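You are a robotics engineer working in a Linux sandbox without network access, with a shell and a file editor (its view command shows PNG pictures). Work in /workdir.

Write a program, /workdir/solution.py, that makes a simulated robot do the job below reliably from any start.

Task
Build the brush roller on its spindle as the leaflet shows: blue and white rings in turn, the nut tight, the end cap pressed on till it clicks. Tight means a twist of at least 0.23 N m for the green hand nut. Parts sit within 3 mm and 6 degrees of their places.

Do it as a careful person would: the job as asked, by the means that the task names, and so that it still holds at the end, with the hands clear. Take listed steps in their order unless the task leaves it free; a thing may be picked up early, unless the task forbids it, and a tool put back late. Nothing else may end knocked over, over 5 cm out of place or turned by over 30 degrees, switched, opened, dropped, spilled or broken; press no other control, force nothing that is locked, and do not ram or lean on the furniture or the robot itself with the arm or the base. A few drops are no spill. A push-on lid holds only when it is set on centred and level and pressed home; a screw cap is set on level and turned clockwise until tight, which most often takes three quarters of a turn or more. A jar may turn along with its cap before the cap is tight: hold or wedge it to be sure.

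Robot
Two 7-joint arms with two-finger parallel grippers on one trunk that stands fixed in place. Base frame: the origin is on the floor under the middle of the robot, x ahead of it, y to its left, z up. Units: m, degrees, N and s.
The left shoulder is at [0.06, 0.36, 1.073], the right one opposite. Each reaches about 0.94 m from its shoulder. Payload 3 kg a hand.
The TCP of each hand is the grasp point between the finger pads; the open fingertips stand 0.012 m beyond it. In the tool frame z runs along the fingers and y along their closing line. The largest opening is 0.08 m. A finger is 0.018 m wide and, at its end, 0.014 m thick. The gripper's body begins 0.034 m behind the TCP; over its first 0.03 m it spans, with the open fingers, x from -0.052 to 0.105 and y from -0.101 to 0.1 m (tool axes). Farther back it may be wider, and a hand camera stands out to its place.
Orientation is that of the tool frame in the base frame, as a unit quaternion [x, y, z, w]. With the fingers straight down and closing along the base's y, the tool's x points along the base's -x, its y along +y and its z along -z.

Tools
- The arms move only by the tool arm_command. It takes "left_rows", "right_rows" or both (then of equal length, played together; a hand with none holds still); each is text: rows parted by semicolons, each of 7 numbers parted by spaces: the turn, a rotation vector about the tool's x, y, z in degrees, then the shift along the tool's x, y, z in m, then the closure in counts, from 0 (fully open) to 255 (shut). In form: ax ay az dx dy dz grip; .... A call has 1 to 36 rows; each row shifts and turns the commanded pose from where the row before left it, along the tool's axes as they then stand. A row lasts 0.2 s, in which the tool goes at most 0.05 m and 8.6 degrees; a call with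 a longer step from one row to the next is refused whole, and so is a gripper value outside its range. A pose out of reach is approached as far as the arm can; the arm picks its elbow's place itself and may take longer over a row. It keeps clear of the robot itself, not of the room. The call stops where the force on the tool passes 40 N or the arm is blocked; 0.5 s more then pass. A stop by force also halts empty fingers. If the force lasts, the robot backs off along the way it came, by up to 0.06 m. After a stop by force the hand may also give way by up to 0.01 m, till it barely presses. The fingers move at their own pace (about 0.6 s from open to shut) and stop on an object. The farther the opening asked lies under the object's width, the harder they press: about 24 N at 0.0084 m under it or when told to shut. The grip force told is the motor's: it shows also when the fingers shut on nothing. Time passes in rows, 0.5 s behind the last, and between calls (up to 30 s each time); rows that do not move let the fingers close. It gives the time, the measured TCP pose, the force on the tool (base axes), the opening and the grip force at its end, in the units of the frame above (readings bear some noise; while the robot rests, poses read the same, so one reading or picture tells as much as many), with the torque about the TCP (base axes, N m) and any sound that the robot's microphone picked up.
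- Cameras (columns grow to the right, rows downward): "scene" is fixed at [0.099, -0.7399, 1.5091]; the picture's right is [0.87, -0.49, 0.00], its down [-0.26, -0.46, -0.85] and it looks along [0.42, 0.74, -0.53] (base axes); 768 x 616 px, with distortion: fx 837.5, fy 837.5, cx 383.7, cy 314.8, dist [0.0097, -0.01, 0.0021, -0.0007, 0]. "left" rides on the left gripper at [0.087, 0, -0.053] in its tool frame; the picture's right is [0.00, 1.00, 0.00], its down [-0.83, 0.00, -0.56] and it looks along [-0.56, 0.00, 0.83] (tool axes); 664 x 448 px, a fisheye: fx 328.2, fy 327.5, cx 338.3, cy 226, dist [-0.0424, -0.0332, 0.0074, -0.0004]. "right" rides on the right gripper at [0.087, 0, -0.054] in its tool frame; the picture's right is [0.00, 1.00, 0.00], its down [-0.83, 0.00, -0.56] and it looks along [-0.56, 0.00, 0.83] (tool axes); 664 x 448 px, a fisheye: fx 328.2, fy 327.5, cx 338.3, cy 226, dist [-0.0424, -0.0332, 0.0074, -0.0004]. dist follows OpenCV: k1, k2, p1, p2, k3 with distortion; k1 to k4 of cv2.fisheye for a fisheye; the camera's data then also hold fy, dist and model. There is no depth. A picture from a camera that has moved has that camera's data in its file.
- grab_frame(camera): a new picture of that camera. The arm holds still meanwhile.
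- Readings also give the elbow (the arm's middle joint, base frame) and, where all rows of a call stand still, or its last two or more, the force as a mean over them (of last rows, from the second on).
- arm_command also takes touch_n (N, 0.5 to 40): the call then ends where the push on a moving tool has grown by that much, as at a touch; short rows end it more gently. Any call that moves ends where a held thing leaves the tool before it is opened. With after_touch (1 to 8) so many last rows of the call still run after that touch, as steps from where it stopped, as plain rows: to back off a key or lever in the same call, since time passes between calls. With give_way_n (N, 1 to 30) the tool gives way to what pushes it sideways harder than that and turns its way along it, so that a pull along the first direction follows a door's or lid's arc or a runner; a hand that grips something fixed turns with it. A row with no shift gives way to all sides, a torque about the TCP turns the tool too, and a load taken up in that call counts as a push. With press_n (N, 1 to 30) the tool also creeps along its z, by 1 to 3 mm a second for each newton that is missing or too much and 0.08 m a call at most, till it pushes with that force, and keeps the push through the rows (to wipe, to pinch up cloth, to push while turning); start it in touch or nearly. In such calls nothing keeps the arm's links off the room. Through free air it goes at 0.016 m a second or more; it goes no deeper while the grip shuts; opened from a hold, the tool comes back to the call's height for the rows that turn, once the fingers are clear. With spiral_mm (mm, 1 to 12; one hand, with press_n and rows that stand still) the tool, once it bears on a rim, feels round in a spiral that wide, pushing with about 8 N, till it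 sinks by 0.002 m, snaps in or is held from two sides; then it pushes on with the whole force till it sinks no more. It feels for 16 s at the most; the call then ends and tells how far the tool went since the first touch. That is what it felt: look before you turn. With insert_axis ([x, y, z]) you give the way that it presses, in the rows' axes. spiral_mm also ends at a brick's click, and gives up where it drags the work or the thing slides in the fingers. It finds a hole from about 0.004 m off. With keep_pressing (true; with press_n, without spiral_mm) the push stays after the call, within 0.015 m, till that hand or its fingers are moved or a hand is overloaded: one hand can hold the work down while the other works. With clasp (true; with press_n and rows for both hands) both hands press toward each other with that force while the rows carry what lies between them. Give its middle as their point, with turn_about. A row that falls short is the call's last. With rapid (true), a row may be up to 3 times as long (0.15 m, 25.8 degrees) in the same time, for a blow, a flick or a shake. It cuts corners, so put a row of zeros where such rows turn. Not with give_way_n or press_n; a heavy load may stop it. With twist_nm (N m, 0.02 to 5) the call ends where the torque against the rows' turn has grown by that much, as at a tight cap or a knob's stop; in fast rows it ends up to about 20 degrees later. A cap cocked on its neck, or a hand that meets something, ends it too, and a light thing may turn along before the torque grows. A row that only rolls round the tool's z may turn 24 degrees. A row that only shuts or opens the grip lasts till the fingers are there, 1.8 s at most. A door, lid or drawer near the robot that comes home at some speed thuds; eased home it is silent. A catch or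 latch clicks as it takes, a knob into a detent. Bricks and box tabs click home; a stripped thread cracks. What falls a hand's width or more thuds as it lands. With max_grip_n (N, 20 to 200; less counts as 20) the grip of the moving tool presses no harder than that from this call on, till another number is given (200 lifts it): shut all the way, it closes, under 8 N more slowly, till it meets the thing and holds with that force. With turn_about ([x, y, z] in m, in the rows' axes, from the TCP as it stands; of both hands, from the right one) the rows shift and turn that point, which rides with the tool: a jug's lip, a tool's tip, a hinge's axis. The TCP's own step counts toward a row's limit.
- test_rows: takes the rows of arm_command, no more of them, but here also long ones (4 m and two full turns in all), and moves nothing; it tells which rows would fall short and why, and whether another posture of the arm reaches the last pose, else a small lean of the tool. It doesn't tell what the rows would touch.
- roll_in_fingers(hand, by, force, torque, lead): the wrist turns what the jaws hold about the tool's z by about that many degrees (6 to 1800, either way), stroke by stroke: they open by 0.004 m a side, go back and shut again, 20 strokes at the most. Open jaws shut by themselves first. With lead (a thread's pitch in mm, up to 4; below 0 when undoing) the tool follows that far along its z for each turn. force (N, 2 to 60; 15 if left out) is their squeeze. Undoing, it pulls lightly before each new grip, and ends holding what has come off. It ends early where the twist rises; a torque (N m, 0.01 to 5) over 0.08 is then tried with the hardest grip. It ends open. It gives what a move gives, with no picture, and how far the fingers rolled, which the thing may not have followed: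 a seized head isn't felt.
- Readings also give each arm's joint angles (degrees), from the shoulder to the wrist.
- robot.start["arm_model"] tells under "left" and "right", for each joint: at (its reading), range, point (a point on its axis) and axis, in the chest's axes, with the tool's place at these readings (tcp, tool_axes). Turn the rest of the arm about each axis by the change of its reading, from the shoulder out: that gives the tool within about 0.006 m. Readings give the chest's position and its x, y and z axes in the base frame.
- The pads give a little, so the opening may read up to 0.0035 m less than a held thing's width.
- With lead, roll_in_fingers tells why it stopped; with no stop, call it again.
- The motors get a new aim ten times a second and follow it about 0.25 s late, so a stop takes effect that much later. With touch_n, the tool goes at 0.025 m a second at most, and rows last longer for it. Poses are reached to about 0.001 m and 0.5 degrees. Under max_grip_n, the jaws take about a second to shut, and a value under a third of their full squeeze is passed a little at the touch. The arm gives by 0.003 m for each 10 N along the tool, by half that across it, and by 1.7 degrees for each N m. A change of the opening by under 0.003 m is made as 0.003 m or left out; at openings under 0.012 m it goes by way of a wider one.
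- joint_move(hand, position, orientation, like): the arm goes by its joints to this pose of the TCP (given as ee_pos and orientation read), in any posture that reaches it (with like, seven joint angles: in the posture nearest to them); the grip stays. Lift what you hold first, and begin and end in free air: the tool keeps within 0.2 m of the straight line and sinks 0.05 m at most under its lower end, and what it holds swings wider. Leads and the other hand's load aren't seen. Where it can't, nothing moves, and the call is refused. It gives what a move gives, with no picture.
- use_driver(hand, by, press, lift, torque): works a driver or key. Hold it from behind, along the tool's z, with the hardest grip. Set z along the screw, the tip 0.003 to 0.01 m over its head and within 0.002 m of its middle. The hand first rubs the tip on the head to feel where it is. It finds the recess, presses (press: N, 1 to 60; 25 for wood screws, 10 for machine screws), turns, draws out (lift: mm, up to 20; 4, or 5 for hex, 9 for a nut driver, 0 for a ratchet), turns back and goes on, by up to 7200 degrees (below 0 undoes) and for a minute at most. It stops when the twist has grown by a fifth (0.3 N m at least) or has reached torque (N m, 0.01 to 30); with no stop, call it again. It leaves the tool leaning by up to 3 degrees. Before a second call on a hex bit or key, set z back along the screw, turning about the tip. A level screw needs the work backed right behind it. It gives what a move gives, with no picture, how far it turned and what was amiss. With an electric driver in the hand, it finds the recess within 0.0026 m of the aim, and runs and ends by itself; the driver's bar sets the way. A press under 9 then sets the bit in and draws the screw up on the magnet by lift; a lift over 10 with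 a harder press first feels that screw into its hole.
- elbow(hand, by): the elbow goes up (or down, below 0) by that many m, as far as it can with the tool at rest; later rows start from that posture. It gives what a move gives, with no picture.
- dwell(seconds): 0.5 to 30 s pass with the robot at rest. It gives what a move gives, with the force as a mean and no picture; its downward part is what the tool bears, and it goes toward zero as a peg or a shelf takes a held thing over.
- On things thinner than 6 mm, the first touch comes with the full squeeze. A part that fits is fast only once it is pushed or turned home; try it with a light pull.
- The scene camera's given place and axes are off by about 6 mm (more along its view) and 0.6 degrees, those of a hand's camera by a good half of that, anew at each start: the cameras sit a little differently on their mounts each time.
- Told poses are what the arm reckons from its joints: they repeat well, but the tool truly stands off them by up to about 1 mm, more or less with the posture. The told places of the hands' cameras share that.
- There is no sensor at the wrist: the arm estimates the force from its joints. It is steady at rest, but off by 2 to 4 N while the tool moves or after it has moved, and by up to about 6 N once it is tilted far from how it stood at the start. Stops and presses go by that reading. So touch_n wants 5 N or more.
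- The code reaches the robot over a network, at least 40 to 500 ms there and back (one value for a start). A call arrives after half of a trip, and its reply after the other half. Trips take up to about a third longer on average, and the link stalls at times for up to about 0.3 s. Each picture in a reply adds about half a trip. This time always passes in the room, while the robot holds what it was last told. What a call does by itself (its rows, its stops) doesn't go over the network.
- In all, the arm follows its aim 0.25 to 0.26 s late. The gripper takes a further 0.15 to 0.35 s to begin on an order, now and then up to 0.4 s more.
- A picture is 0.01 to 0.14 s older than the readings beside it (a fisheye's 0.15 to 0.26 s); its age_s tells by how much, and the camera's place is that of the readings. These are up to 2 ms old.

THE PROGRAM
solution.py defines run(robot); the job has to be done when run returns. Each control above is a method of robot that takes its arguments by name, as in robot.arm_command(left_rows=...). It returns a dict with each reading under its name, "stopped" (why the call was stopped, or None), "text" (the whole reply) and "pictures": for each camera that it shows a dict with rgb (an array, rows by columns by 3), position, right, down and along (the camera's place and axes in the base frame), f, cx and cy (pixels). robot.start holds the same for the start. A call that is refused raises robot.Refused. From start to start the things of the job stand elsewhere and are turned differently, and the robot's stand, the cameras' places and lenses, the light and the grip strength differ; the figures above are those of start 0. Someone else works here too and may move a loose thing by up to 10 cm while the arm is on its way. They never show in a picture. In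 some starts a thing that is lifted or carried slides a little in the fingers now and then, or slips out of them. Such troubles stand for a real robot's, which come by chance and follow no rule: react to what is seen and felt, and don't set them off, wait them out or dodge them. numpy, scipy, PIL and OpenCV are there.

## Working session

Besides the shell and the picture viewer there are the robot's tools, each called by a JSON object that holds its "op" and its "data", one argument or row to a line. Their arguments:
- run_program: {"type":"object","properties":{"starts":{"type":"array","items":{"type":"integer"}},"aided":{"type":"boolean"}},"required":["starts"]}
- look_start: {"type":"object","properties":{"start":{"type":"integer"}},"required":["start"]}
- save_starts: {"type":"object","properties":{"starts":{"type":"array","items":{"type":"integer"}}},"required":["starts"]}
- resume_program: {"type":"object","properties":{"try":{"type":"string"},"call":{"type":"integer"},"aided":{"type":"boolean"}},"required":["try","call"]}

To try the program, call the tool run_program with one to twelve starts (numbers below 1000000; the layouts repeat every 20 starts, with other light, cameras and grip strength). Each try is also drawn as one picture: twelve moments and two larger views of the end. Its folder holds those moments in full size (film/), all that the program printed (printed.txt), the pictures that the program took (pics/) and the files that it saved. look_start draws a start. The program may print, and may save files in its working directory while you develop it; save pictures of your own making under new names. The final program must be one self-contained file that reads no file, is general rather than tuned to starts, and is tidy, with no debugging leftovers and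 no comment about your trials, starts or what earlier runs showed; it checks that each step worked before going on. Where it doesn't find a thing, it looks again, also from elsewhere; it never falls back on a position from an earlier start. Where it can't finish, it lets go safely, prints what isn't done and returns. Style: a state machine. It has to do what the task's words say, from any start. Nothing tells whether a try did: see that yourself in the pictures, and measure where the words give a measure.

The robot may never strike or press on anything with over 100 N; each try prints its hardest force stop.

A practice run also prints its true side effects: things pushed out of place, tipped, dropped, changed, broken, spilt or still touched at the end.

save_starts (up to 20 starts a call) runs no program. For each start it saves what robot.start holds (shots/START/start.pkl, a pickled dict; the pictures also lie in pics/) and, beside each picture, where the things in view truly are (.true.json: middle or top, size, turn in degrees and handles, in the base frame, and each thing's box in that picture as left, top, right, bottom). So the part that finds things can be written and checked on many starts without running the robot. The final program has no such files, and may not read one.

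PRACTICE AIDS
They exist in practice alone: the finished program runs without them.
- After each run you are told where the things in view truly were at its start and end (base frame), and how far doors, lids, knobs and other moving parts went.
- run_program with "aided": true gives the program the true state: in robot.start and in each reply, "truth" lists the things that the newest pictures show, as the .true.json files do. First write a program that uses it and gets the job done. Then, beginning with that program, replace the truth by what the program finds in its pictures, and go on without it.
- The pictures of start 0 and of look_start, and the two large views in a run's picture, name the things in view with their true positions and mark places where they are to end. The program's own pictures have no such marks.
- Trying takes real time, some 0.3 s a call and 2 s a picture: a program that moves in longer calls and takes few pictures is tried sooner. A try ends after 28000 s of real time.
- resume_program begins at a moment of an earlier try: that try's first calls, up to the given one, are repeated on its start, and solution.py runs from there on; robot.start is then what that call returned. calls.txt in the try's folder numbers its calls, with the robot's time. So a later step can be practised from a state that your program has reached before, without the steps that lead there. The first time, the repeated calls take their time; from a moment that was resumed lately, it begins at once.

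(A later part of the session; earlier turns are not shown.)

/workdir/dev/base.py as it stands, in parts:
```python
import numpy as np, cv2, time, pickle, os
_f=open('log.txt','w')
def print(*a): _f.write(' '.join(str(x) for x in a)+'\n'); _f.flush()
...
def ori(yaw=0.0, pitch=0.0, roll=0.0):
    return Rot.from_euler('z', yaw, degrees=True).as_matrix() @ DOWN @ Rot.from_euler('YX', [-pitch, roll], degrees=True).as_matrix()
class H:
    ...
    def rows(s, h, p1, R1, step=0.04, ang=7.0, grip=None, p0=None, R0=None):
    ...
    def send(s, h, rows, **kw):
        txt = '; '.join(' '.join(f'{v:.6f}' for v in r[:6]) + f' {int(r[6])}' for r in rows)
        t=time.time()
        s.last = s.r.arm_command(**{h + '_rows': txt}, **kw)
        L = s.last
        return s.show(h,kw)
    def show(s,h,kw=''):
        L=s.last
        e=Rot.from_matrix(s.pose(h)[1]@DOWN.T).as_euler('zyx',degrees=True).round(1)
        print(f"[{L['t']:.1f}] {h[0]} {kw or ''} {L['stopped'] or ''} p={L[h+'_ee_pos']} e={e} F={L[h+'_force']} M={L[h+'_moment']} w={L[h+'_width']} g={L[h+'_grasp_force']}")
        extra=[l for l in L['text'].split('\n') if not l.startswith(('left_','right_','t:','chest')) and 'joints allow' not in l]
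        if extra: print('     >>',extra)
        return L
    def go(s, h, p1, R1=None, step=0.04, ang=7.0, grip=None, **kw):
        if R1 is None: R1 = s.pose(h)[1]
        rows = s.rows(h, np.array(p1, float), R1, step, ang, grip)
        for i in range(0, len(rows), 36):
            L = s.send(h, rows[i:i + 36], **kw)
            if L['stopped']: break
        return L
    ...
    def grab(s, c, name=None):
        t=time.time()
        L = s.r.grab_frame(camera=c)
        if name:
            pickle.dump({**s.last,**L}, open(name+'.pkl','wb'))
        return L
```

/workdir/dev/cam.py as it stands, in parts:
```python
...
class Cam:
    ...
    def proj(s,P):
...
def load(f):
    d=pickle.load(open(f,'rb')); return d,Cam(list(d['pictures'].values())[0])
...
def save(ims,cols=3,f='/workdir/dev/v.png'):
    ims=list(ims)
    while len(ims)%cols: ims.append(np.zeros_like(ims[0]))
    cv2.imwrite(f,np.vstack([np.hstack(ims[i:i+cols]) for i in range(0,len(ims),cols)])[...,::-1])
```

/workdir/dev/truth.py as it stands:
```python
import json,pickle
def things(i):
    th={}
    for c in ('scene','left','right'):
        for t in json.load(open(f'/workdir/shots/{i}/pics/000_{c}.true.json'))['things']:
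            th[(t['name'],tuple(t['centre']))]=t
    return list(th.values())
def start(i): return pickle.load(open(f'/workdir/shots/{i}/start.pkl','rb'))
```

```bash
cd /workdir/runs/004_start5; awk '/===== 0/,/===== 2/' log.txt | cut -c1-260; echo ...; awk '/===== 10/,0' log.txt | grep -E "=====|touch|press|roll|>>|name|\[\(" | cut -c1-330
```

```text
===== 0 cog {'name': 'yellow drive cog', 'centre': [0.763, 0.174, 0.756], 'size': [0.051, 0.052, 0.012], 'yaw': -26.0, 'tilt': 0, 'foot_top_z': [0.75, 0.762]}
[5.5] l   p=[0.7617, 0.1728, 1.0301] e=[-20.1   0.3   0.1] F=[0.5, -0.2, 0.4] M=[0.11, 0.01, 0.31] w=0.067 g=0.1
[7.6] l  stopped in row 7 (left hand): the arm was blocked (forearm on something outside); the commanded pose is now the measured one p=[0.7687, 0.1748, 0.7964] e=[-19.7  -0.2   0.1] F=[0.0, -0.9, 1.1] M=[0.27, 0.01, 0.23] w=0.067 g=0.1
     >> ['the left forearm leant on something, up to 44 N', 'stops so far: 1', 'stopped in row 7 (left hand): the arm was blocked (forearm on something outside); the commanded pose is now the measured one']
[8.7] l  stopped in row 3 (left hand): the arm was blocked (forearm on something outside); the commanded pose is now the measured one p=[0.7729, 0.1744, 0.7967] e=[-19.2  -1.1  -0.4] F=[1.0, 0.6, 0.5] M=[0.19, 0.04, 0.18] w=0.067 g=0.0
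     >> ['the left forearm leant on something, up to 36 N', 'hardest press of base, trunk or arm so far: 32 N', 'stops so far: 2', 'stopped in row 3 (left hand): the arm was blocked (forearm on something outside); the commanded pose is now the measured one']
[10.3] l   p=[0.7729, 0.1744, 0.7967] e=[-19.2  -1.1  -0.4] F=[1.2, 0.6, 0.4] M=[0.17, 0.06, 0.17] w=0.0 g=18.0
     >> ['the left forearm leant on something, up to 5 N', 'hardest press of base, trunk or arm so far: 32 N', 'stops so far: 2']
[12.2] l   p=[0.7623, 0.1737, 1.0304] e=[-20.   -0.2   0.2] F=[-0.1, -1.2, 1.2] M=[0.34, 0.0, 0.15] w=0.0 g=18.3
     >> ['hardest press of base, trunk or arm so far: 32 N', 'stops so far: 2']
[13.5] l   p=[0.6399, 0.0863, 1.0022] e=[-24.   -0.    0.1] F=[0.3, 1.5, 0.3] M=[0.05, 0.02, 0.3] w=0.0 g=18.0
     >> ['hardest press of base, trunk or arm so far: 32 N', 'stops so far: 2']
[14.7] l   p=[0.6404, 0.0846, 1.023] e=[-24.1   0.1   0. ] F=[-0.6, -0.6, 0.4] M=[0.11, -0.03, 0.27] w=0.0 g=17.9
     >> ['hardest press of base, trunk or arm so far: 32 N', 'stops so far: 2']
[17.3] l {'touch_n': 6} stopped in row 10 (left hand): the force on the tool changed by as much as was asked; the commanded pose now lies on the row's line, as far along as the tool got p=[0.6398, 0.0839, 0.985] e=[-24.1  -0.   -0.5] F=[-1.0, -0.3, -0.8] M=[0.
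     >> ['hardest press of base, trunk or arm so far: 32 N', 'stops so far: 2', "stopped in row 10 (left hand): the force on the tool changed by as much as was asked; the commanded pose now lies on the row's line, as far along as the tool got"]
[34.6] l {'press_n': 8, 'spiral_mm': 3}  p=[0.6381, 0.0815, 0.9852] e=[-24.4  -0.2  -0.4] F=[5.7, 1.2, 7.0] M=[0.15, 0.06, 0.08] w=0.0 g=18.2
     >> ['the left tool went since the first touch: [-0.0015, -0.0025, 0.0]', 'hardest press of base, trunk or arm so far: 32 N', 'stops so far: 2']
[37.4] l   p=[0.6383, 0.0815, 0.985] e=[-24.4  -0.2  -0.2] F=[1.0, 0.1, 0.6] M=[0.13, 0.06, 0.08] w=0.0672 g=0.0
     >> ['hardest press of base, trunk or arm so far: 32 N', 'stops so far: 2']
[38.2] l   p=[0.6385, 0.0847, 1.0207] e=[-23.3   0.4  -0.4] F=[1.7, 0.1, -0.4] M=[0.14, 0.25, -0.08] w=0.0672 g=0.0
     >> ['hardest press of base, trunk or arm so far: 32 N', 'stops so far: 2']
[('yellow drive cog', [0.763, 0.174, 0.756], -26.0, 0), ('spindle stand', [0.64, 0.085, 0.861], -90.0, 0)]
===== 1 blue {'name': 'stiff blue brush ring', 'centre': [0.47, 0.152, 0.748], 'size': [0.055, 0.056, 0.016], 'yaw': -119.0, 'tilt': 0, 'foot_top_z': [0.74, 0.756]}
[40.5] l   p=[0.4713, 0.1518, 1.0292] e=[-20.2  -0.1   0.1] F=[0.1, 1.3, -0.6] M=[-0.09, -0.08, 0.14] w=0.071 g=0.1
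     >> ['hardest press of base, trunk or arm so far: 32 N', 'stops so far: 2']
[43.2] l   p=[0.4695, 0.1528, 0.7737] e=[-20.2  -0.1   0.1] F=[-0.6, -0.9, -0.4] M=[0.22, -0.1, 0.3] w=0.071 g=0.0
     >> ['hardest press of base, trunk or arm so far: 32 N', 'stops so far: 2']
[45.1] l   p=[0.4697, 0.1521, 0.7538] e=[-20.2  -0.1   0.1] F=[0.4, 0.1, -0.6] M=[0.16, -0.03, 0.26] w=0.071 g=0.2
     >> ['hardest press of base, trunk or arm so far: 32 N', 'stops so far: 2']
[46.8] l   p=[0.4696, 0.1521, 0.7537] e=[-19.8  -0.1   0.1] F=[0.0, -0.2, -0.5] M=[0.2, -0.08, 0.25] w=0.0552 g=23.9
     >> ['hardest press of base, trunk or arm so far: 32 N', 'stops so far: 2']
[48.7] l   p=[0.471, 0.1521, 1.0303] e=[-20.1   0.   -0.2] F=[-0.1, -1.0, -1.7] M=[0.31, 0.03, 0.13] w=0.0552 g=23.3
     >> ['hardest press of base, trunk or arm so far: 32 N', 'stops so far: 2']
[50.3] l   p=[0.6404, 0.0852, 1.0025] e=[8.9 0.3 0.3] F=[0.7, -0.6, 0.2] M=[0.28, 0.11, 0.1] w=0.0552 g=22.8
     >> ['hardest press of base, trunk or arm so far: 32 N', 'stops so far: 2']
[51.2] l   p=[0.6406, 0.0852, 0.9905] e=[ 8.9 -0.  -0.5] F=[0.4, 0.5, -0.9] M=[0.13, -0.05, 0.09] w=0.0552 g=22.8
     >> ['hardest press of base, trunk or arm so far: 32 N', 'stops so far: 2']
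[53.8] l {'touch_n': 6}  p=[0.6387, 0.0853, 0.9394] e=[ 9.1 -0.2  0.2] F=[0.7, -1.1, 0.3] M=[0.32, 0.14, 0.33] w=0.0552 g=22.7
     >> ['hardest press of base, trunk or arm so far: 32 N', 'stops so far: 2']
[55.4] l   p=[0.6387, 0.0853, 0.9395] e=[ 9.1 -0.2  0.2] F=[0.6, -1.2, 0.5] M=[0.32, 0.16, 0.34] w=0.071 g=0.1
     >> ['heard: thud', 'hardest press of base, trunk or arm so far: 32 N', 'stops so far: 2']
[56.6] l   p=[0.64, 0.0844, 1.0235] e=[8.9 0.1 0.1] F=[1.9, -1.3, 0.0] M=[0.29, 0.21, 0.03] w=0.071 g=0.0
     >> ['hardest press of base, trunk or arm so far: 32 N', 'stops so far: 2']
[('stiff blue brush ring', [0.639, 0.085, 0.794], -90.0, 0), ('stiff blue brush ring', [0.558, 0.203, 0.758], -104.0, 0), ('stiff blue brush ring', [0.669, 0.304, 0.758], -117.0, 0), ('spindle stand', [0.64, 0.085, 0.861], -90.0, 0)]
===== 2 spacer {'name': 'orange spacer', 'centre': [0.745, 0.32, 0.756], 'size': [0.029, 0.029, 0.012], 'yaw': -81.0, 'tilt': 0, 'foot_top_z': [0.75, 0.762]}
...
===== 10 disc {'name': 'black guard disc', 'centre': [0.65, -0.12, 0.754], 'size': [0.055, 0.056, 0.009], 'yaw': -178.0, 'tilt': 0, 'foot_top_z': [0.75, 0.759]}
     >> ['hardest press of base, trunk or arm so far: 32 N', 'stops so far: 5, the hardest at 45 N']
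     >> ['hardest press of base, trunk or arm so far: 32 N', 'stops so far: 5, the hardest at 45 N']
     >> ['hardest press of base, trunk or arm so far: 32 N', 'stops so far: 5, the hardest at 45 N']
     >> ['hardest press of base, trunk or arm so far: 32 N', 'stops so far: 5, the hardest at 45 N']
     >> ['hardest press of base, trunk or arm so far: 32 N', 'stops so far: 5, the hardest at 45 N']
     >> ['hardest press of base, trunk or arm so far: 32 N', 'stops so far: 5, the hardest at 45 N']
     >> ['hardest press of base, trunk or arm so far: 32 N', 'stops so far: 5, the hardest at 45 N']
[233.9] r {'touch_n': 6}  p=[0.6403, 0.0853, 0.9401] e=[58.3 -0.6 -0.1] F=[-3.4, -2.2, -0.3] M=[0.3, -0.29, -0.03] w=0.0545 g=23.0
     >> ['hardest press of base, trunk or arm so far: 32 N', 'stops so far: 5, the hardest at 45 N']
     >> ['hardest press of base, trunk or arm so far: 32 N', 'stops so far: 5, the hardest at 45 N']
     >> ['hardest press of base, trunk or arm so far: 32 N', 'stops so far: 5, the hardest at 45 N']
[('black guard disc', [0.64, 0.085, 0.906], -150.0, 0), ('spindle stand', [0.64, 0.085, 0.861], -90.0, 0)]
     >> ['hardest press of base, trunk or arm so far: 32 N', 'stops so far: 5, the hardest at 45 N']
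===== 11 bush {'name': 'brass bush', 'centre': [0.753, 0.262, 0.756], 'size': [0.024, 0.024, 0.012], 'yaw': -123.0, 'tilt': 0, 'foot_top_z': [0.75, 0.762]}
     >> ['hardest press of base, trunk or arm so far: 32 N', 'stops so far: 5, the hardest at 45 N']
     >> ['hardest press of base, trunk or arm so far: 32 N', 'stops so far: 5, the hardest at 45 N']
     >> ['hardest press of base, trunk or arm so far: 32 N', 'stops so far: 5, the hardest at 45 N']
     >> ['hardest press of base, trunk or arm so far: 32 N', 'stops so far: 5, the hardest at 45 N']
     >> ['hardest press of base, trunk or arm so far: 32 N', 'stops so far: 5, the hardest at 45 N']
     >> ['hardest press of base, trunk or arm so far: 32 N', 'stops so far: 5, the hardest at 45 N']
     >> ['hardest press of base, trunk or arm so far: 32 N', 'stops so far: 5, the hardest at 45 N']
[252.0] l {'touch_n': 6} stopped in row 3 (left hand): the force on the tool changed by as much as was asked; the commanded pose now lies on the row's line, as far along as the tool got p=[0.6399, 0.085, 0.9858] e=[-19.9  -0.1  -0. ] F=[-0.1, 0.8, -1.0] M=[-0.03, -0.04, 0.12] w=0.0228 g=23.0
     >> ['hardest press of base, trunk or arm so far: 32 N', 'stops so far: 5, the hardest at 45 N', "stopped in row 3 (left hand): the force on the tool changed by as much as was asked; the commanded pose now lies on the row's line, as far along as the tool got"]
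     >> ['hardest press of base, trunk or arm so far: 32 N', 'stops so far: 5, the hardest at 45 N']
     >> ['hardest press of base, trunk or arm so far: 32 N', 'stops so far: 5, the hardest at 45 N']
[('brass bush', [0.64, 0.085, 0.943], -120.0, 0), ('spindle stand', [0.64, 0.085, 0.861], -90.0, 0)]
     >> ['hardest press of base, trunk or arm so far: 32 N', 'stops so far: 5, the hardest at 45 N']
===== 12 nut {'name': 'green hand nut', 'centre': [0.74, -0.003, 0.757], 'size': [0.036, 0.036, 0.015], 'yaw': -75.0, 'tilt': 0, 'foot_top_z': [0.75, 0.765]}
     >> ['hardest press of base, trunk or arm so far: 32 N', 'stops so far: 5, the hardest at 45 N']
     >> ['hardest press of base, trunk or arm so far: 32 N', 'stops so far: 5, the hardest at 45 N']
     >> ['hardest press of base, trunk or arm so far: 32 N', 'stops so far: 5, the hardest at 45 N']
     >> ['hardest press of base, trunk or arm so far: 32 N', 'stops so far: 5, the hardest at 45 N']
     >> ['hardest press of base, trunk or arm so far: 32 N', 'stops so far: 5, the hardest at 45 N']
     >> ['hardest press of base, trunk or arm so far: 32 N', 'stops so far: 5, the hardest at 45 N']
     >> ['hardest press of base, trunk or arm so far: 32 N', 'stops so far: 5, the hardest at 45 N']
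[270.3] r {'touch_n': 6}  p=[0.6403, 0.0851, 0.9814] e=[30.1  0.2  0.2] F=[-0.6, -1.1, 1.1] M=[0.18, 0.13, -0.22] w=0.0346 g=22.8
     >> ['hardest press of base, trunk or arm so far: 32 N', 'stops so far: 5, the hardest at 45 N']
[288.1] r {'press_n': 8, 'spiral_mm': 3}  p=[0.6392, 0.0844, 0.9694] e=[29.4 -0.4  0.1] F=[-0.6, 0.3, 7.2] M=[-0.06, 0.01, -0.18] w=0.0346 g=23.2
     >> ['the right tool went since the first touch: [-0.0007, -0.0008, -0.0002]', 'hardest press of base, trunk or arm so far: 32 N', 'stops so far: 5, the hardest at 45 N']
[352.8] r roll  p=[0.6392, 0.0846, 0.9668] e=[-71.6  -0.1   0.1] F=[-2.3, -0.8, 0.4] M=[0.16, -0.21, -0.25] w=0.0526 g=0.0
     >> ['hardest press of base, trunk or arm so far: 32 N', 'stops so far: 5, the hardest at 45 N', 'fingers rolled: 1000.0', 'strokes: 7']
[{'name': 'green hand nut', 'centre': [0.639, 0.084, 0.96], 'size': [0.036, 0.036, 0.015], 'yaw': 3.0, 'tilt': 0, 'foot_top_z': [0.953, 0.968]}]
[416.5] r roll  p=[0.6392, 0.0848, 0.9635] e=[-72.5   0.2  -0.5] F=[-3.4, -0.4, 0.3] M=[-0.08, -0.33, -0.22] w=0.0535 g=0.0
     >> ['hardest press of base, trunk or arm so far: 32 N', 'stops so far: 5, the hardest at 45 N', 'fingers rolled: 900.0', 'strokes: 6']
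[{'name': 'green hand nut', 'centre': [0.639, 0.084, 0.957], 'size': [0.036, 0.036, 0.015], 'yaw': -177.0, 'tilt': 0, 'foot_top_z': [0.949, 0.964]}]
[453.2] r roll the twist at the wrist rose to the torque asked for p=[0.6393, 0.0845, 0.9624] e=[66.7  0.4 -0.4] F=[-1.7, -1.6, 0.7] M=[0.29, -0.28, -0.23] w=0.0535 g=0.1
     >> ['hardest press of base, trunk or arm so far: 32 N', 'stops so far: 5, the hardest at 45 N', 'fingers rolled: 260.0', 'strokes: 4', 'stopped: the twist at the wrist rose to the torque asked for']
[{'name': 'green hand nut', 'centre': [0.639, 0.084, 0.956], 'size': [0.036, 0.036, 0.015], 'yaw': -99.0, 'tilt': 0, 'foot_top_z': [0.949, 0.964]}]
[465.6] r roll the twist at the wrist rose to the torque asked for p=[0.6394, 0.0848, 0.9624] e=[65.1  0.2 -0.5] F=[-0.2, -0.4, 0.1] M=[0.06, 0.04, -0.12] w=0.0535 g=0.0
     >> ['hardest press of base, trunk or arm so far: 32 N', 'stops so far: 5, the hardest at 45 N', 'fingers rolled: 1.0', 'strokes: 2', 'stopped: the twist at the wrist rose to the torque asked for']
[{'name': 'green hand nut', 'centre': [0.639, 0.084, 0.956], 'size': [0.036, 0.036, 0.015], 'yaw': -100.0, 'tilt': 0, 'foot_top_z': [0.949, 0.964]}]
     >> ['hardest press of base, trunk or arm so far: 32 N', 'stops so far: 5, the hardest at 45 N']
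     >> ['hardest press of base, trunk or arm so far: 32 N', 'stops so far: 5, the hardest at 45 N']
[('green hand nut', [0.639, 0.084, 0.956], -100.0, 0), ('spindle stand', [0.639, 0.084, 0.861], -90.0, 0)]
     >> ['hardest press of base, trunk or arm so far: 32 N', 'stops so far: 5, the hardest at 45 N']
===== 13 cap {'name': 'red end cap', 'centre': [0.544, 0.073, 0.757], 'size': [0.017, 0.017, 0.015], 'yaw': 179.0, 'tilt': 0, 'foot_top_z': [0.75, 0.765]}
     >> ['hardest press of base, trunk or arm so far: 32 N', 'stops so far: 5, the hardest at 45 N']
     >> ['hardest press of base, trunk or arm so far: 32 N', 'stops so far: 5, the hardest at 45 N']
     >> ['hardest press of base, trunk or arm so far: 32 N', 'stops so far: 5, the hardest at 45 N']
     >> ['hardest press of base, trunk or arm so far: 32 N', 'stops so far: 5, the hardest at 45 N']
     >> ['hardest press of base, trunk or arm so far: 32 N', 'stops so far: 5, the hardest at 45 N']
     >> ['hardest press of base, trunk or arm so far: 32 N', 'stops so far: 5, the hardest at 45 N']
     >> ['hardest press of base, trunk or arm so far: 32 N', 'stops so far: 5, the hardest at 45 N']
[484.5] l {'touch_n': 6}  p=[0.6398, 0.0847, 0.9812] e=[-19.9   0.3   0.1] F=[-2.2, -0.5, -0.5] M=[0.11, -0.16, 0.17] w=0.0158 g=23.2
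     >> ['hardest press of base, trunk or arm so far: 32 N', 'stops so far: 5, the hardest at 45 N']
[491.2] l {'press_n': 25, 'spiral_mm': 3} stopped in row 3 (left hand): it sank and bears again, or is held from two sides; the commanded pose is now the measured one p=[0.6396, 0.0845, 0.9759] e=[-20.2  -0.7  -0.5] F=[0.6, -1.3, -1.0] M=[0.27, -0.06, -0.03] w=0.0158 g=23.2
     >> ['the left tool went since the first touch: [-0.0003, -0.0001, -0.0025]', 'heard: snap', 'hardest press of base, trunk or arm so far: 32 N', 'stops so far: 5, the hardest at 45 N', 'stopped in row 3 (left hand): it sank and bears again, or is held from two sides; the commanded pose is now the measured one']
     >> ['hardest press of base, trunk or arm so far: 32 N', 'stops so far: 5, the hardest at 45 N']
     >> ['hardest press of base, trunk or arm so far: 32 N', 'stops so far: 5, the hardest at 45 N']
[('red end cap', [0.639, 0.084, 0.972], 180.0, 0), ('spindle stand', [0.639, 0.084, 0.861], -90.0, 0)]
     >> ['hardest press of base, trunk or arm so far: 32 N', 'stops so far: 5, the hardest at 45 N']
```

View /workdir/runs/004_start5/film.png

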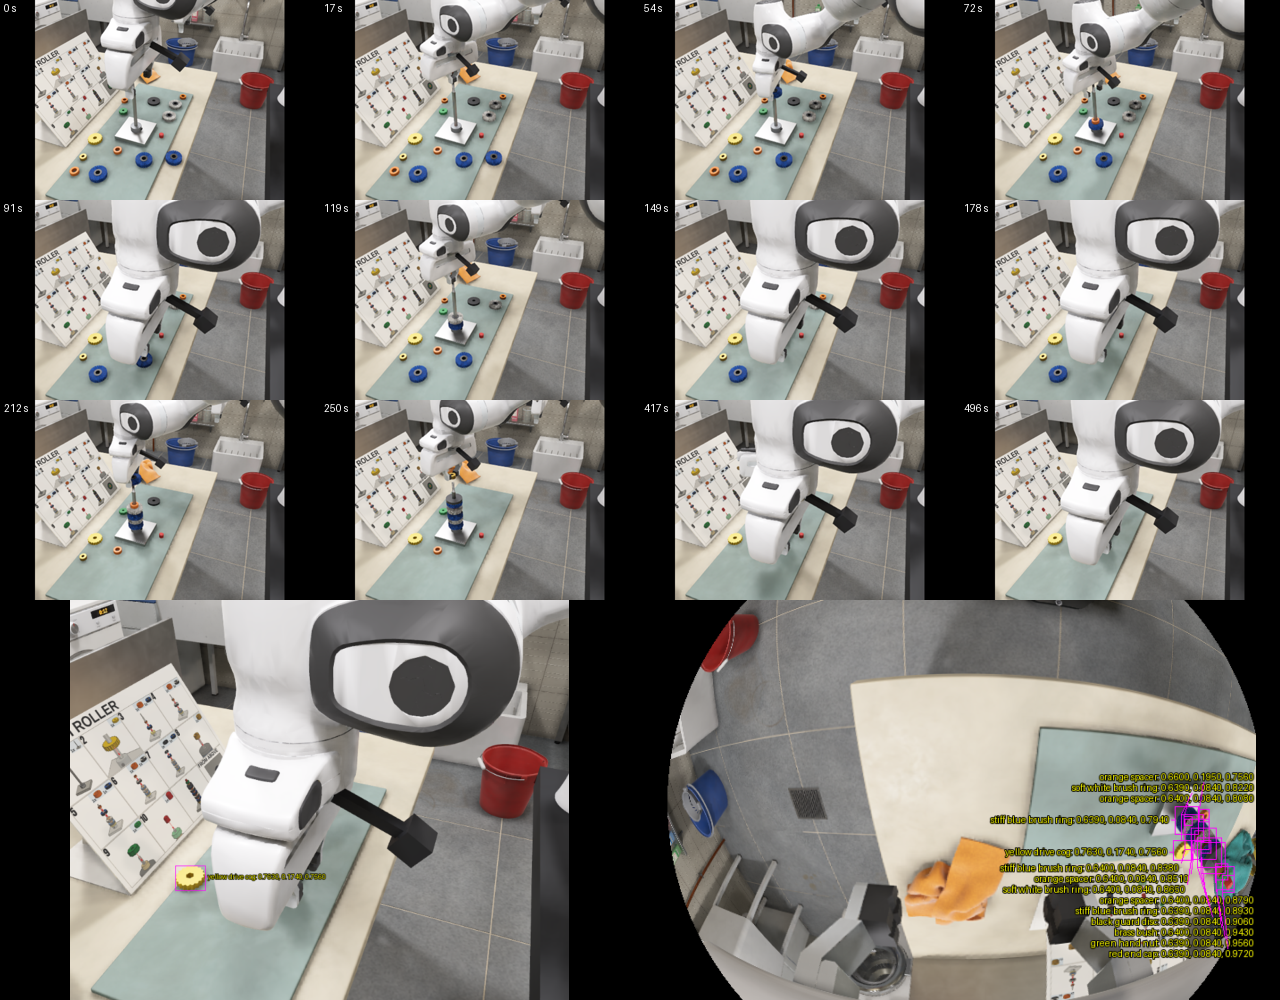

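```bash
cd /workdir
python3 - <<'E'
s=open('dev/base.py').read()
s=s.replace("('left_','right_','t:','chest'))","('left_','right_','t:','chest','hardest','stops so','stopped'))")
s=s.replace("{L['stopped'] or ''}","{(L['stopped'] or '')[:90]}")
s=s.replace("        L=s.last\n        e=","        L=s.last\n        pickle.dump({k:v for k,v in L.items() if k not in ('pictures','truth')},_p); _p.flush()\n        e=")
s=s.replace("_f=open('log.txt','w')","_f=open('log.txt','w'); _p=open('states.pk','wb')")
open('dev/base.py','w').write(s)
E
cat > dev/e3.py <<'E'
def run(robot):
    h=H(robot)
    # start 9: stand (0.64,0.035)
    h.go('left',[0.5,0.2,1.1],ori(0)); h.go('right',[0.5,-0.1,1.1],ori(0))
    h.go('right',[0.5,-0.06,1.12],ori(90,45)); h.grab('right','g0')
    h.go('left',[0.5,0.2,1.1],ori(90)); h.grab('right','g1')
    h.go('left',[0.5,0.2,1.1],ori(-90)); h.grab('right','g2')
    h.go('right',[0.45,-0.35,1.08],ori(0))
    h.go('left',[0.5,0.2,1.1],ori(0))
    # small steps
    for d in ([0.0005,0,0],[0.0005,0,0],[0,0,0],[0,0,0],[0,0.001,0],[0,0,0.001],[0,0,0],[0.05,0,0],[0,0,0],[0,0,0]):
        h.send('left',[[0,0,0,*d,0]])
    rng=np.random.default_rng(0)
    for a,s in (('left',1),('right',-1)):
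        for i in range(22):
            r=rng.uniform(0.42,0.78); b=np.radians(rng.uniform(-35,8))*s
            p=[0.06+r*np.cos(b),0.36*s+r*np.sin(b),rng.uniform(1.05,1.1)]
            yaw=np.degrees(b)+rng.uniform(-80,80); pit=rng.uniform(-25,15) if i%2 else 0
            print('target',np.round(p,3),round(yaw),round(pit))
            h.go(a,p,ori(yaw,pit))
            print('   q',h.last[a+'_joint angles'])
            if i%5==0: h.grab('scene',f's{a}{i}')
        h.go(a,[0.45,0.4*s,1.08],ori(0))
        for z in (0.95,0.85):
            h.go(a,[0.55,0.4*s,z],ori(0)); print('   q',h.last[a+'_joint angles'])
        for txt in ('0 0 0 -0.35 0 0 0','0 0 200 0 0 0 0','0 0 -200 0 0 0 0'):
            try: print(robot.test_rows(**{a+'_rows':txt}))
            except robot.Refused as e: print('refused',e)
        h.go(a,[0.45,0.4*s,1.08],ori(0))
E
cat dev/base.py dev/e3.py > solution.py
```

```text
(no output)
```

{"op": "run_program", "data": {
  "starts": [9]
}}

```text
start 9: the program ran to its end; ended at 168 s after 88 calls; force stops 0; side effects: none; picture: runs/005_start9/film.png
truly, at the start (base frame, m): yellow drive cog middle [0.678, 0.287, 0.756], turned 103.0 degrees; stiff blue brush ring middle [0.468, 0.196, 0.748], turned -121.0 degrees; orange spacer middle [0.611, 0.138, 0.756], turned -18.0 degrees; soft white brush ring middle [0.535, -0.053, 0.758], turned -84.0 degrees; orange spacer middle [0.59, 0.194, 0.756], turned 151.0 degrees; stiff blue brush ring middle [0.475, 0.299, 0.753], turned -46.0 degrees; orange spacer middle [0.545, -0.215, 0.756], turned 83.0 degrees; soft white brush ring middle [0.612, -0.18, 0.758], turned 127.0 degrees; orange spacer middle [0.729, -0.203, 0.756], turned -4.0 degrees; stiff blue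 brush ring middle [0.763, 0.228, 0.758], turned -24.0 degrees; black guard disc middle [0.64, -0.09, 0.754], turned -90.0 degrees; brass bush middle [0.694, 0.19, 0.756], turned 6.0 degrees; green hand nut middle [0.753, -0.087, 0.757], turned -176.0 degrees; red end cap middle [0.79, -0.131, 0.747], turned 66.0 degrees; spindle stand middle [0.64, 0.035, 0.861], turned -90.0 degrees; scrubber roller kit board middle [0.64, 0.035, 0.745], turned -90.0 degrees
truly, at the end (base frame, m): yellow drive cog middle [0.678, 0.287, 0.756], turned 103.0 degrees; stiff blue brush ring middle [0.468, 0.196, 0.748], turned -121.0 degrees; orange spacer middle [0.611, 0.138, 0.756], turned -18.0 degrees; soft white brush ring middle [0.535, -0.053, 0.758], turned -84.0 degrees; orange spacer middle [0.59, 0.194, 0.756], turned 151.0 degrees; stiff blue brush ring middle [0.475, 0.299, 0.753], turned -46.0 degrees; orange spacer middle [0.545, -0.215, 0.756], turned 83.0 degrees; soft white brush ring middle [0.612, -0.18, 0.758], turned 127.0 degrees; orange spacer middle [0.729, -0.203, 0.756], turned -4.0 degrees; stiff blue brush ring middle [0.763, 0.228, 0.758], turned -24.0 degrees; black guard disc middle [0.64, -0.09, 0.754], turned -90.0 degrees; brass bush middle [0.694, 0.19, 0.756], turned 6.0 degrees; green hand nut middle [0.753, -0.087, 0.757], turned -176.0 degrees; red end cap middle [0.79, -0.131, 0.747], turned 66.0 degrees
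```

```bash
cd /workdir/runs/005_start9; sed -n 8,18p log.txt | cut -c1-75; grep -E "^target|   q " log.txt | paste - - | sed -n '1,8p;25,30p' | cut -c1-150; grep -E "stopped|>>" log.txt | head; tail -5 log.txt | cut -c1-500; cd /workdir/dev; python3 -c "
from cam import *
r='../runs/005_start9/'
save([load(r+f'g{i}.pkl')[1].rgb[::-1,::-1] for i in range(3)])
"
```

```text
[23.2] l   p=[0.4999, 0.2002, 1.1003] e=[0.1 0.1 0.1] F=[-0.2, -0.1, 1.6] M
[24.1] l   p=[0.4989, 0.2004, 1.1] e=[-0.   0.1  0.1] F=[-0.9, 0.1, 1.7] M=
[24.9] l   p=[0.499, 0.2004, 1.1] e=[-0.   0.1  0.1] F=[-0.8, 0.1, 1.7] M=[
[25.7] l   p=[0.499, 0.2004, 1.1] e=[-0.   0.1  0.1] F=[-0.9, 0.1, 1.7] M=[
[26.5] l   p=[0.4989, 0.2016, 1.1001] e=[0.1 0.1 0.1] F=[-1.3, 0.0, 1.9] M=
[27.3] l   p=[0.499, 0.2013, 1.0988] e=[-0.   0.1  0.1] F=[-1.2, -0.6, 2.5]
[28.2] l   p=[0.4991, 0.2013, 1.0989] e=[-0.   0.1  0.1] F=[-1.2, -0.5, 2.5
[29.1] l   p=[0.4487, 0.2014, 1.0993] e=[0.1 0.  0.1] F=[0.7, -1.2, -0.3] M
[29.9] l   p=[0.4488, 0.2014, 1.0993] e=[-0.   0.1  0.1] F=[1.0, 0.0, -0.3]
[30.8] l   p=[0.4488, 0.2014, 1.0993] e=[-0.   0.1  0.1] F=[1.0, -0.1, -0.3
target [0.656 0.102 1.052] -101 0
target [0.656 0.102 1.052] -101 0	   q [12.4, 18.9, 12.6, 96.4, -4.5, 65.2, -74.6]
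target [0.771 0.413 1.08 ] 41 -3	   q [3.6, 33.5, -12.1, 69.1, 8.5, 80.8, 32.6]
target [0.817 0.361 1.05 ] 57 0	   q [7.7, 43.9, -13.6, 57.2, 9.4, 79.9, 53.8]
target [0.491 0.333 1.059] 54 -3	   q [15.0, -18.4, -12.0, 139.8, -1.0, 59.8, 58.5]
target [0.565 0.207 1.051] -77 0	   q [29.7, -2.2, -12.8, 124.2, -0.5, 58.2, -59.9]
target [0.716 0.277 1.081] -26 15	   q [27.4, 12.9, -22.9, 105.4, 13.4, 49.3, -27.5]
target [0.83  0.286 1.083] 25 0	   q [14.4, 55.4, -24.8, 34.1, 19.7, 92.7, 25.0]
target [0.549 0.087 1.086] -25 -13	   q [42.9, 9.6, -15.0, 101.9, 3.1, 81.5, 2.3]
target [ 0.75  -0.059  1.077] 14 12	   q [18.3, 30.9, 7.5, 77.3, -6.4, 60.2, 12.8]
target [ 0.494 -0.333  1.081] -72 0	   q [7.4, -20.1, -3.8, 138.8, -1.6, 60.9, 76.5]
target [0.621 0.023 1.088] 36 12	   q [24.8, 16.4, 10.6, 97.8, -3.3, 54.4, -0.3]
target [ 0.504 -0.369  1.053] -26 0	   q [4.5, -16.8, -5.7, 140.1, -1.2, 56.4, 25.9]
target [ 0.631 -0.425  1.078] -45 -15	   q [0.1, 12.4, -10.4, 99.7, 10.7, 81.3, 31.9]
target [ 0.729 -0.044  1.056] -9 0	   q [22.9, 38.0, 3.6, 65.2, -2.5, 76.8, 35.2]
{'stopped': None, 'text': 'left hand would fall short: row 1 (row 1: joint 1 at its end (1 is at the shoulder); short by 0.034 m and 0.0 degrees; no clear posture reaches the last pose from here; it does with the tool turned by [0.0, -30.0, 0.0] degrees about the base axes)', 'left hand would fall short': 'row 1 (row 1: joint 1 at its end (1 is at the shoulder); short by 0.034 m and 0.0 degrees; no clear posture reaches the last pose from here; it does with the tool turned by [0.0, -30.0, 0.0] degrees about the base axes)', 'pictures': {}}
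{'stopped': None, 'text': 'every row is in reach', 'every row is in reach': '', 'pictures': {}}
{'stopped': None, 'text': 'left hand would fall short: row 1 (row 1: joint 3, 7 at its end (1 is at the shoulder); short by 0.002 m and 81.0 degrees; another posture of the arm reaches the last pose)', 'left hand would fall short': 'row 1 (row 1: joint 3, 7 at its end (1 is at the shoulder); short by 0.002 m and 81.0 degrees; another posture of the arm reaches the last pose)', 'pictures': {}}
{'stopped': None, 'text': 'right hand would fall short: row 1 (row 1: the arm is stretched; short by 0.034 m and 0.0 degrees; no clear posture reaches the last pose from here; it does with the tool turned by [0.0, -30.0, 0.0] degrees about the base axes)', 'right hand would fall short': 'row 1 (row 1: the arm is stretched; short by 0.034 m and 0.0 degrees; no clear posture reaches the last pose from here; it does with the tool turned by [0.0, -30.0, 0.0] degrees about the base axes)', 'pictures': {}}
{'stopped': None, 'text': 'right hand would fall short: row 1 (row 1: joint 7 at its end (1 is at the shoulder); short by 0.0 m and 28.0 degrees; another posture of the arm reaches the last pose)', 'right hand would fall short': 'row 1 (row 1: joint 7 at its end (1 is at the shoulder); short by 0.0 m and 28.0 degrees; another posture of the arm reaches the last pose)', 'pictures': {}}
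{'stopped': None, 'text': 'every row is in reach', 'every row is in reach': '', 'pictures': {}}
   q [6.8, 13.8, -10.8, 139.1, 5.8, 27.6, -8.5]
{'stopped': None, 'text': 'right hand would fall short: row 1 (row 1: the arm is stretched; short by 0.034 m and 0.0 degrees; no clear posture reaches the last pose from here; it does with the tool turned by [0.0, -30.0, 0.0] degrees about the base axes)', 'right hand would fall short': 'row 1 (row 1: the arm is stretched; short by 0.034 m and 0.0 degrees; no clear posture reaches the last pose from here; it does with the tool turned by [0.0, -30.0, 0.0] degrees about the base axes)', 'pictures'
{'stopped': None, 'text': 'right hand would fall short: row 1 (row 1: joint 7 at its end (1 is at the shoulder); short by 0.0 m and 28.0 degrees; another posture of the arm reaches the last pose)', 'right hand would fall short': 'row 1 (row 1: joint 7 at its end (1 is at the shoulder); short by 0.0 m and 28.0 degrees; another posture of the arm reaches the last pose)', 'pictures': {}}
{'stopped': None, 'text': 'every row is in reach', 'every row is in reach': '', 'pictures': {}}
[168.1] r   p=[0.4502, -0.4003, 1.0793] e=[ 0.2 -0.2 -0.2] F=[1.8, -0.3, 1.3] M=[0.03, 0.12, 0.11] w=0.0799 g=0.0
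```

View /workdir/dev/v.png

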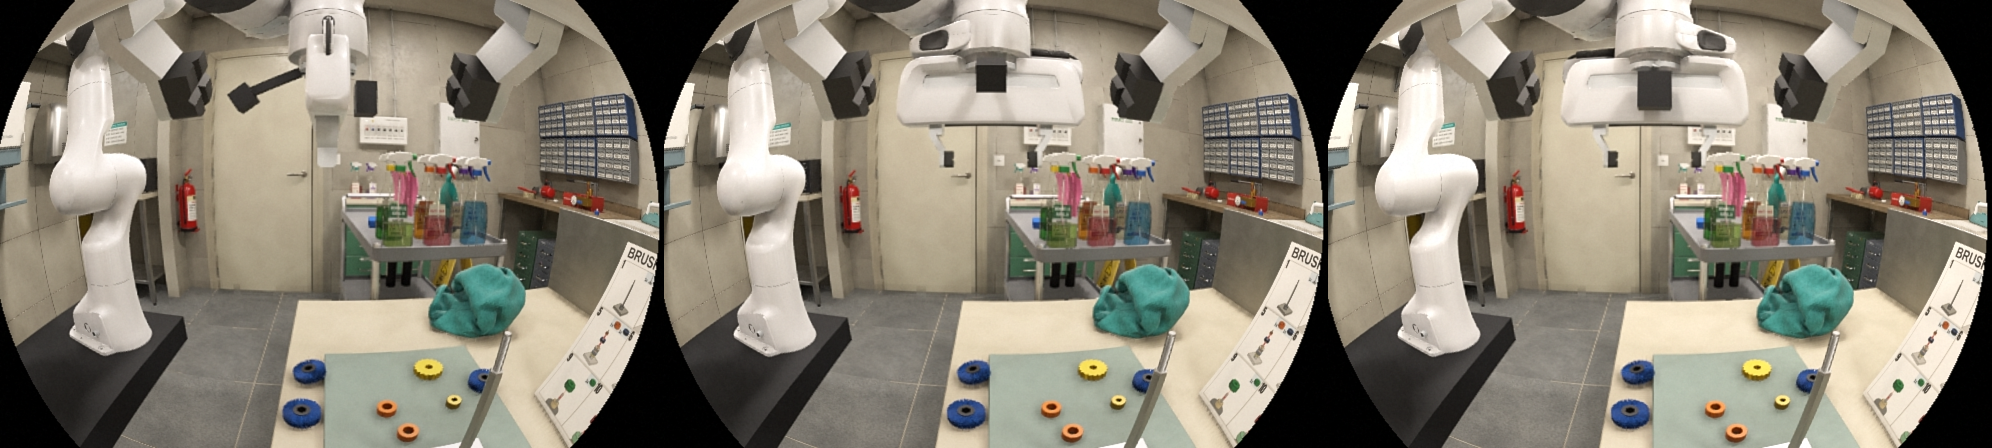

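```bash
cd /workdir/dev; cat > kin.py <<'E'
import numpy as np, pickle
from scipy.spatial.transform import Rotation as Rot
def skew(a): return np.array([[0,-a[2],a[1]],[a[2],0,-a[0]],[-a[1],a[0],0]])
class Kin:
    def __init__(s,start,h):
        m=start['arm_model'][h]; C=np.array(start['chest axes']).T; o=np.array(start['chest position'])
        s.q0=np.radians(m['at']); s.lim=np.radians(m['range'])
        s.pt=np.array(m['point'])@C.T+o; s.ax=np.array(m['axis'])@C.T; s.ax/=np.linalg.norm(s.ax,axis=1)[:,None]
        s.tcp=C@m['tcp']+o; s.R=C@np.array(m['tool_axes']).T
        s.K=[skew(a) for a in s.ax]
    def fk(s,q):
        R=np.eye(3); t=np.zeros(3); P=[];A=[]
        for i in range(7):
            P.append(R@s.pt[i]+t); A.append(R@s.ax[i])
            d=q[i]-s.q0[i]; Q=np.eye(3)+np.sin(d)*s.K[i]+(1-np.cos(d))*s.K[i]@s.K[i]
            t=R@(s.pt[i]-Q@s.pt[i])+t; R=R@Q
        return R@s.tcp+t,R@s.R,np.array(P),np.array(A)
    def step(s,q,p,R,it=3,null=None,W=None):
        for _ in range(it):
            p0,R0,P,A=s.fk(q)
            J=np.vstack([np.cross(A,p0-P).T,A.T])
            e=np.r_[p-p0,Rot.from_matrix(R@R0.T).as_rotvec()]
            Wi=np.eye(7) if W is None else np.diag(W)
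            Ji=Wi@J.T@np.linalg.inv(J@Wi@J.T+1e-5*np.eye(6))
            q=q+Ji@e
            if null is not None: q=q+(np.eye(7)-Ji@J)@null(q)
        return q
def states(f):
    out=[]
    with open(f,'rb') as g:
        while True:
            try: out.append(pickle.load(g))
            except EOFError: return out
E
python3 -c "
from kin import *
from truth import *
np.set_printoptions(precision=1,suppress=True,linewidth=170)
st=start(9); S=[st]+states('../runs/005_start9/states.pk')
def swivel(k,q):
    p,R,P,A=k.fk(q); s,e,w=P[0],P[3],P[4]; u=(w-s)/np.linalg.norm(w-s); v=(e-s)-u*(u@(e-s)); up=np.array([0,0,1.])-u*u[2]
    return np.degrees(np.arctan2(np.cross(up,v)@u,up@v))
for h in ('left','right'):
    k=Kin(st,h); rows=[]
    for a,b in zip(S,S[1:]):
        if np.linalg.norm(np.subtract(a[h+'_ee_pos'],b[h+'_ee_pos']))<0.02 and abs(a[h+'_joint angles'][6]-b[h+'_joint angles'][6])<5: continue
        q=np.radians(a[h+'_joint angles']); qb=np.radians(b[h+'_joint angles'])
        p0,R0,_,_=k.fk(q); p1,R1,_,_=k.fk(qb); rv=Rot.from_matrix(R0.T@R1).as_rotvec()
        s0=swivel(k,q)
        for t in np.linspace(0,1,30): q=k.step(q,p0+(p1-p0)*t,R0@Rot.from_rotvec(rv*t).as_matrix(),1)
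        rows.append([s0,swivel(k,qb),swivel(k,q),1000*np.linalg.norm(p1-b[h+'_ee_pos']),np.degrees(qb[6]),np.degrees(qb[0]),np.degrees(qb[2])])
    print(h); print(np.array(rows).T.round())
"
```

```text
left
[[   4.    4.    7.    1.    4.    6.   -4.    7.   10.   -4.   -1.    5.   21.    3.    5.    7.    6.   19.   -1.    0.    6.   19.    5.   13.    6.   13.   36.
    42.  -40.  -19.  -23.]
 [   4.    7.    1.    4.    6.   -4.    7.   10.   -4.   -1.    5.   21.    3.    5.    7.    6.   19.   -1.    0.    6.   19.    5.   13.    6.   13.   36.   42.
   -40.  -19.  -23.  -38.]
 [   4.    7.   18.    4.    6.   -4.    7.   10.   -5.   -1.    4.   22.    3.    5.    8.    6.   20.   -0.    1.    5.   20.    5.   12.    6.   13.   36.   42.
   -39.  -20.  -24.  -38.]
 [   0.    1.    0.    0.    0.    1.    1.    1.    1.    1.    1.    1.    1.    1.    1.    0.    1.    0.    0.    0.    1.    1.    1.    1.    1.    0.    0.
     1.    1.    0.    1.]
 [  17.  105.  -71.   18.   18.  -75.   33.   54.   58.  -60.  -28.   25.    2.  -27.  -28.  -69.   50.   48.  -39.  -52.   14.  -16.  -16.  -17.  -71.   45.   65.
    22.   14.   25.   21.]
 [   7.   -3.   17.    7.    9.   12.    4.    8.   15.   30.   27.   14.   43.   29.   38.   31.    7.   49.   51.   44.   42.   33.   31.   43.   27.   18.   21.
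    51.   88.  114.   49.]
 [  12.   22.    2.   12.   12.   13.  -12.  -14.  -12.  -13.  -23.  -25.  -15.  -34.  -19.   -9.  -24.  -20.  -13.  -24.  -31.  -41.  -44.  -32.  -30.  -47.  -52.
   -49.  -93. -122.  -48.]]
right
[[ -3.  -2.   2.  -4.   7.   4.   2.   3.   2.  -2.   2.   2.   0.   2.   0.  -1.   6.  -0.   0.   0.  15.  10.  10.  11.   4.  -1.   6.  -0.  -3.]
 [ -2.   2.  -4.   7.   4.   2.   3.   2.  -2.   2.   2.   0.   2.   0.  -1.   6.  -0.   0.   0.  15.  10.  10.  11.   4.  -1.   6.  -0.  -3.   7.]
 [ -2.   2.  -4.   8.   4.   2.   3.   2.  -2.   2.   2.   0.   2.   0.  -1.   6.  -1.   0.   0.  15.  10.  10.  11.   4.  -1.   7.  -0.  -3.   6.]
 [  0.   0.   0.   1.   1.   1.   1.   0.   0.   1.   1.   0.   1.   0.   0.   1.   1.   0.   1.   1.   1.   1.   0.   1.   0.   1.   0.   0.   0.]
 [ 29. -97.  -1. -44.  13.  76.  -0.  26.  32.  35.  -8. -73. -45. -52.  17. -67.  17.  30.  -2. -57. -66. -22. -59.  -0.  84.  -1.  -5.  -8.  -1.]
 [ 16.  34.  -6.   5.  18.   7.  25.   4.   0.  23.   8.  -4.   6.  -6.  -1.   7.  -6.  -8.  -6.  15.  -8.  14.   9.  12.  -8.   6.   8.   7.   7.]
 [ 14.  -9.   7.  13.   7.  -4.  11.  -6. -10.   4.   4.   4.  10.   1.  -2.  18.   3.   1.   4.  17.  18.  16.  24.  16.   3. -11. -12. -11. -12.]]
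```

```bash
cd /workdir/dev
cat > sph.py <<'E'
import numpy as np
def hand_spheres():
    s=[(0.0,y,-0.054,0.021) for y in np.linspace(-0.083,0.083,11)]
    s+=[(0.0,y,z,r) for y in np.linspace(-0.076,0.076,7) for z,r in((-0.075,0.028),(-0.095,0.030))]
    s+=[(0.0,y,-0.128,0.026) for y in (-0.065,0.065)]
    s+=[(-0.041,y,z,0.014) for y in (-0.01,0.01) for z in (-0.056,-0.075)]
    s+=[(0.087,0.0,-0.064,0.024),(0.062,0.0,-0.077,0.012),(0.042,0,-0.087,0.012)]
    s+=[(0.0,0.0,z,r) for z,r in((-0.125,0.046),(-0.16,0.048),(-0.2,0.052),(-0.245,0.052))]
    return np.array(s)
def arm_spheres(P,A,side):
    w=P[4]; fw=-side*A[4]; inw=-side*A[5]
    out=[(w+inw*d,0.055) for d in (0.0,0.04,0.08)]
    out+=[((w+P[6]+ (0.107*-side*-A[6])*0)/2,0.0)][:0]
    out+=[(w-fw*b+inw*d,r) for b,d,r in((0.05,0.085,0.042),(0.09,0.08,0.038),(0.13,0.07,0.036),(0.17,0.055,0.04),(0.21,0.02,0.058),(0.26,0.0,0.06),(0.31,0,0.06))]
    out+=[(P[3],0.08)]
    return np.array([[*c,r] for c,r in out])
E
python3 -c "
from kin import *; from truth import *; from cam import *; from sph import *
st=start(9); ims=[]
def draw(im,c,d):
    for h,side in (('left',1),('right',-1)):
        k=Kin(st,h); p,R,P,A=k.fk(np.radians(d[h+'_joint angles']))
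        H=hand_spheres(); S=np.vstack([np.c_[H[:,:3]@R.T+p,H[:,3]],arm_spheres(P,A,side)])
        m=np.zeros(im.shape[:2],np.uint8)
        for s in S:
            v=s[:3]-c.o; D=np.linalg.norm(v)
            if v@c.R[:,2]<0.3*D or D<0.12: continue
            u=c.proj(s[:3]); cv2.circle(m,tuple(np.round(u).astype(int).tolist()),int(round(c.f[0]*s[3]/(D if c.fish else v@c.R[:,2]))),255,-1)
        cv2.drawContours(im,cv2.findContours(m,cv2.RETR_LIST,cv2.CHAIN_APPROX_NONE)[0],-1,(255,0,0),1)
    return im
for n in ('sleft0','sleft15','sright0'):
    d,c=load(f'../runs/005_start9/{n}.pkl'); ims.append(draw(c.rgb.copy(),c,d)[:,50:714])
for n in ('g0','g1','g2'):
    d,c=load(f'../runs/005_start9/{n}.pkl'); ims.append(cv2.resize(draw(c.rgb.copy(),c,d)[::-1,::-1][0:205,220:441],(664,616)))
save(ims)
"
```

```text
(no output)
```

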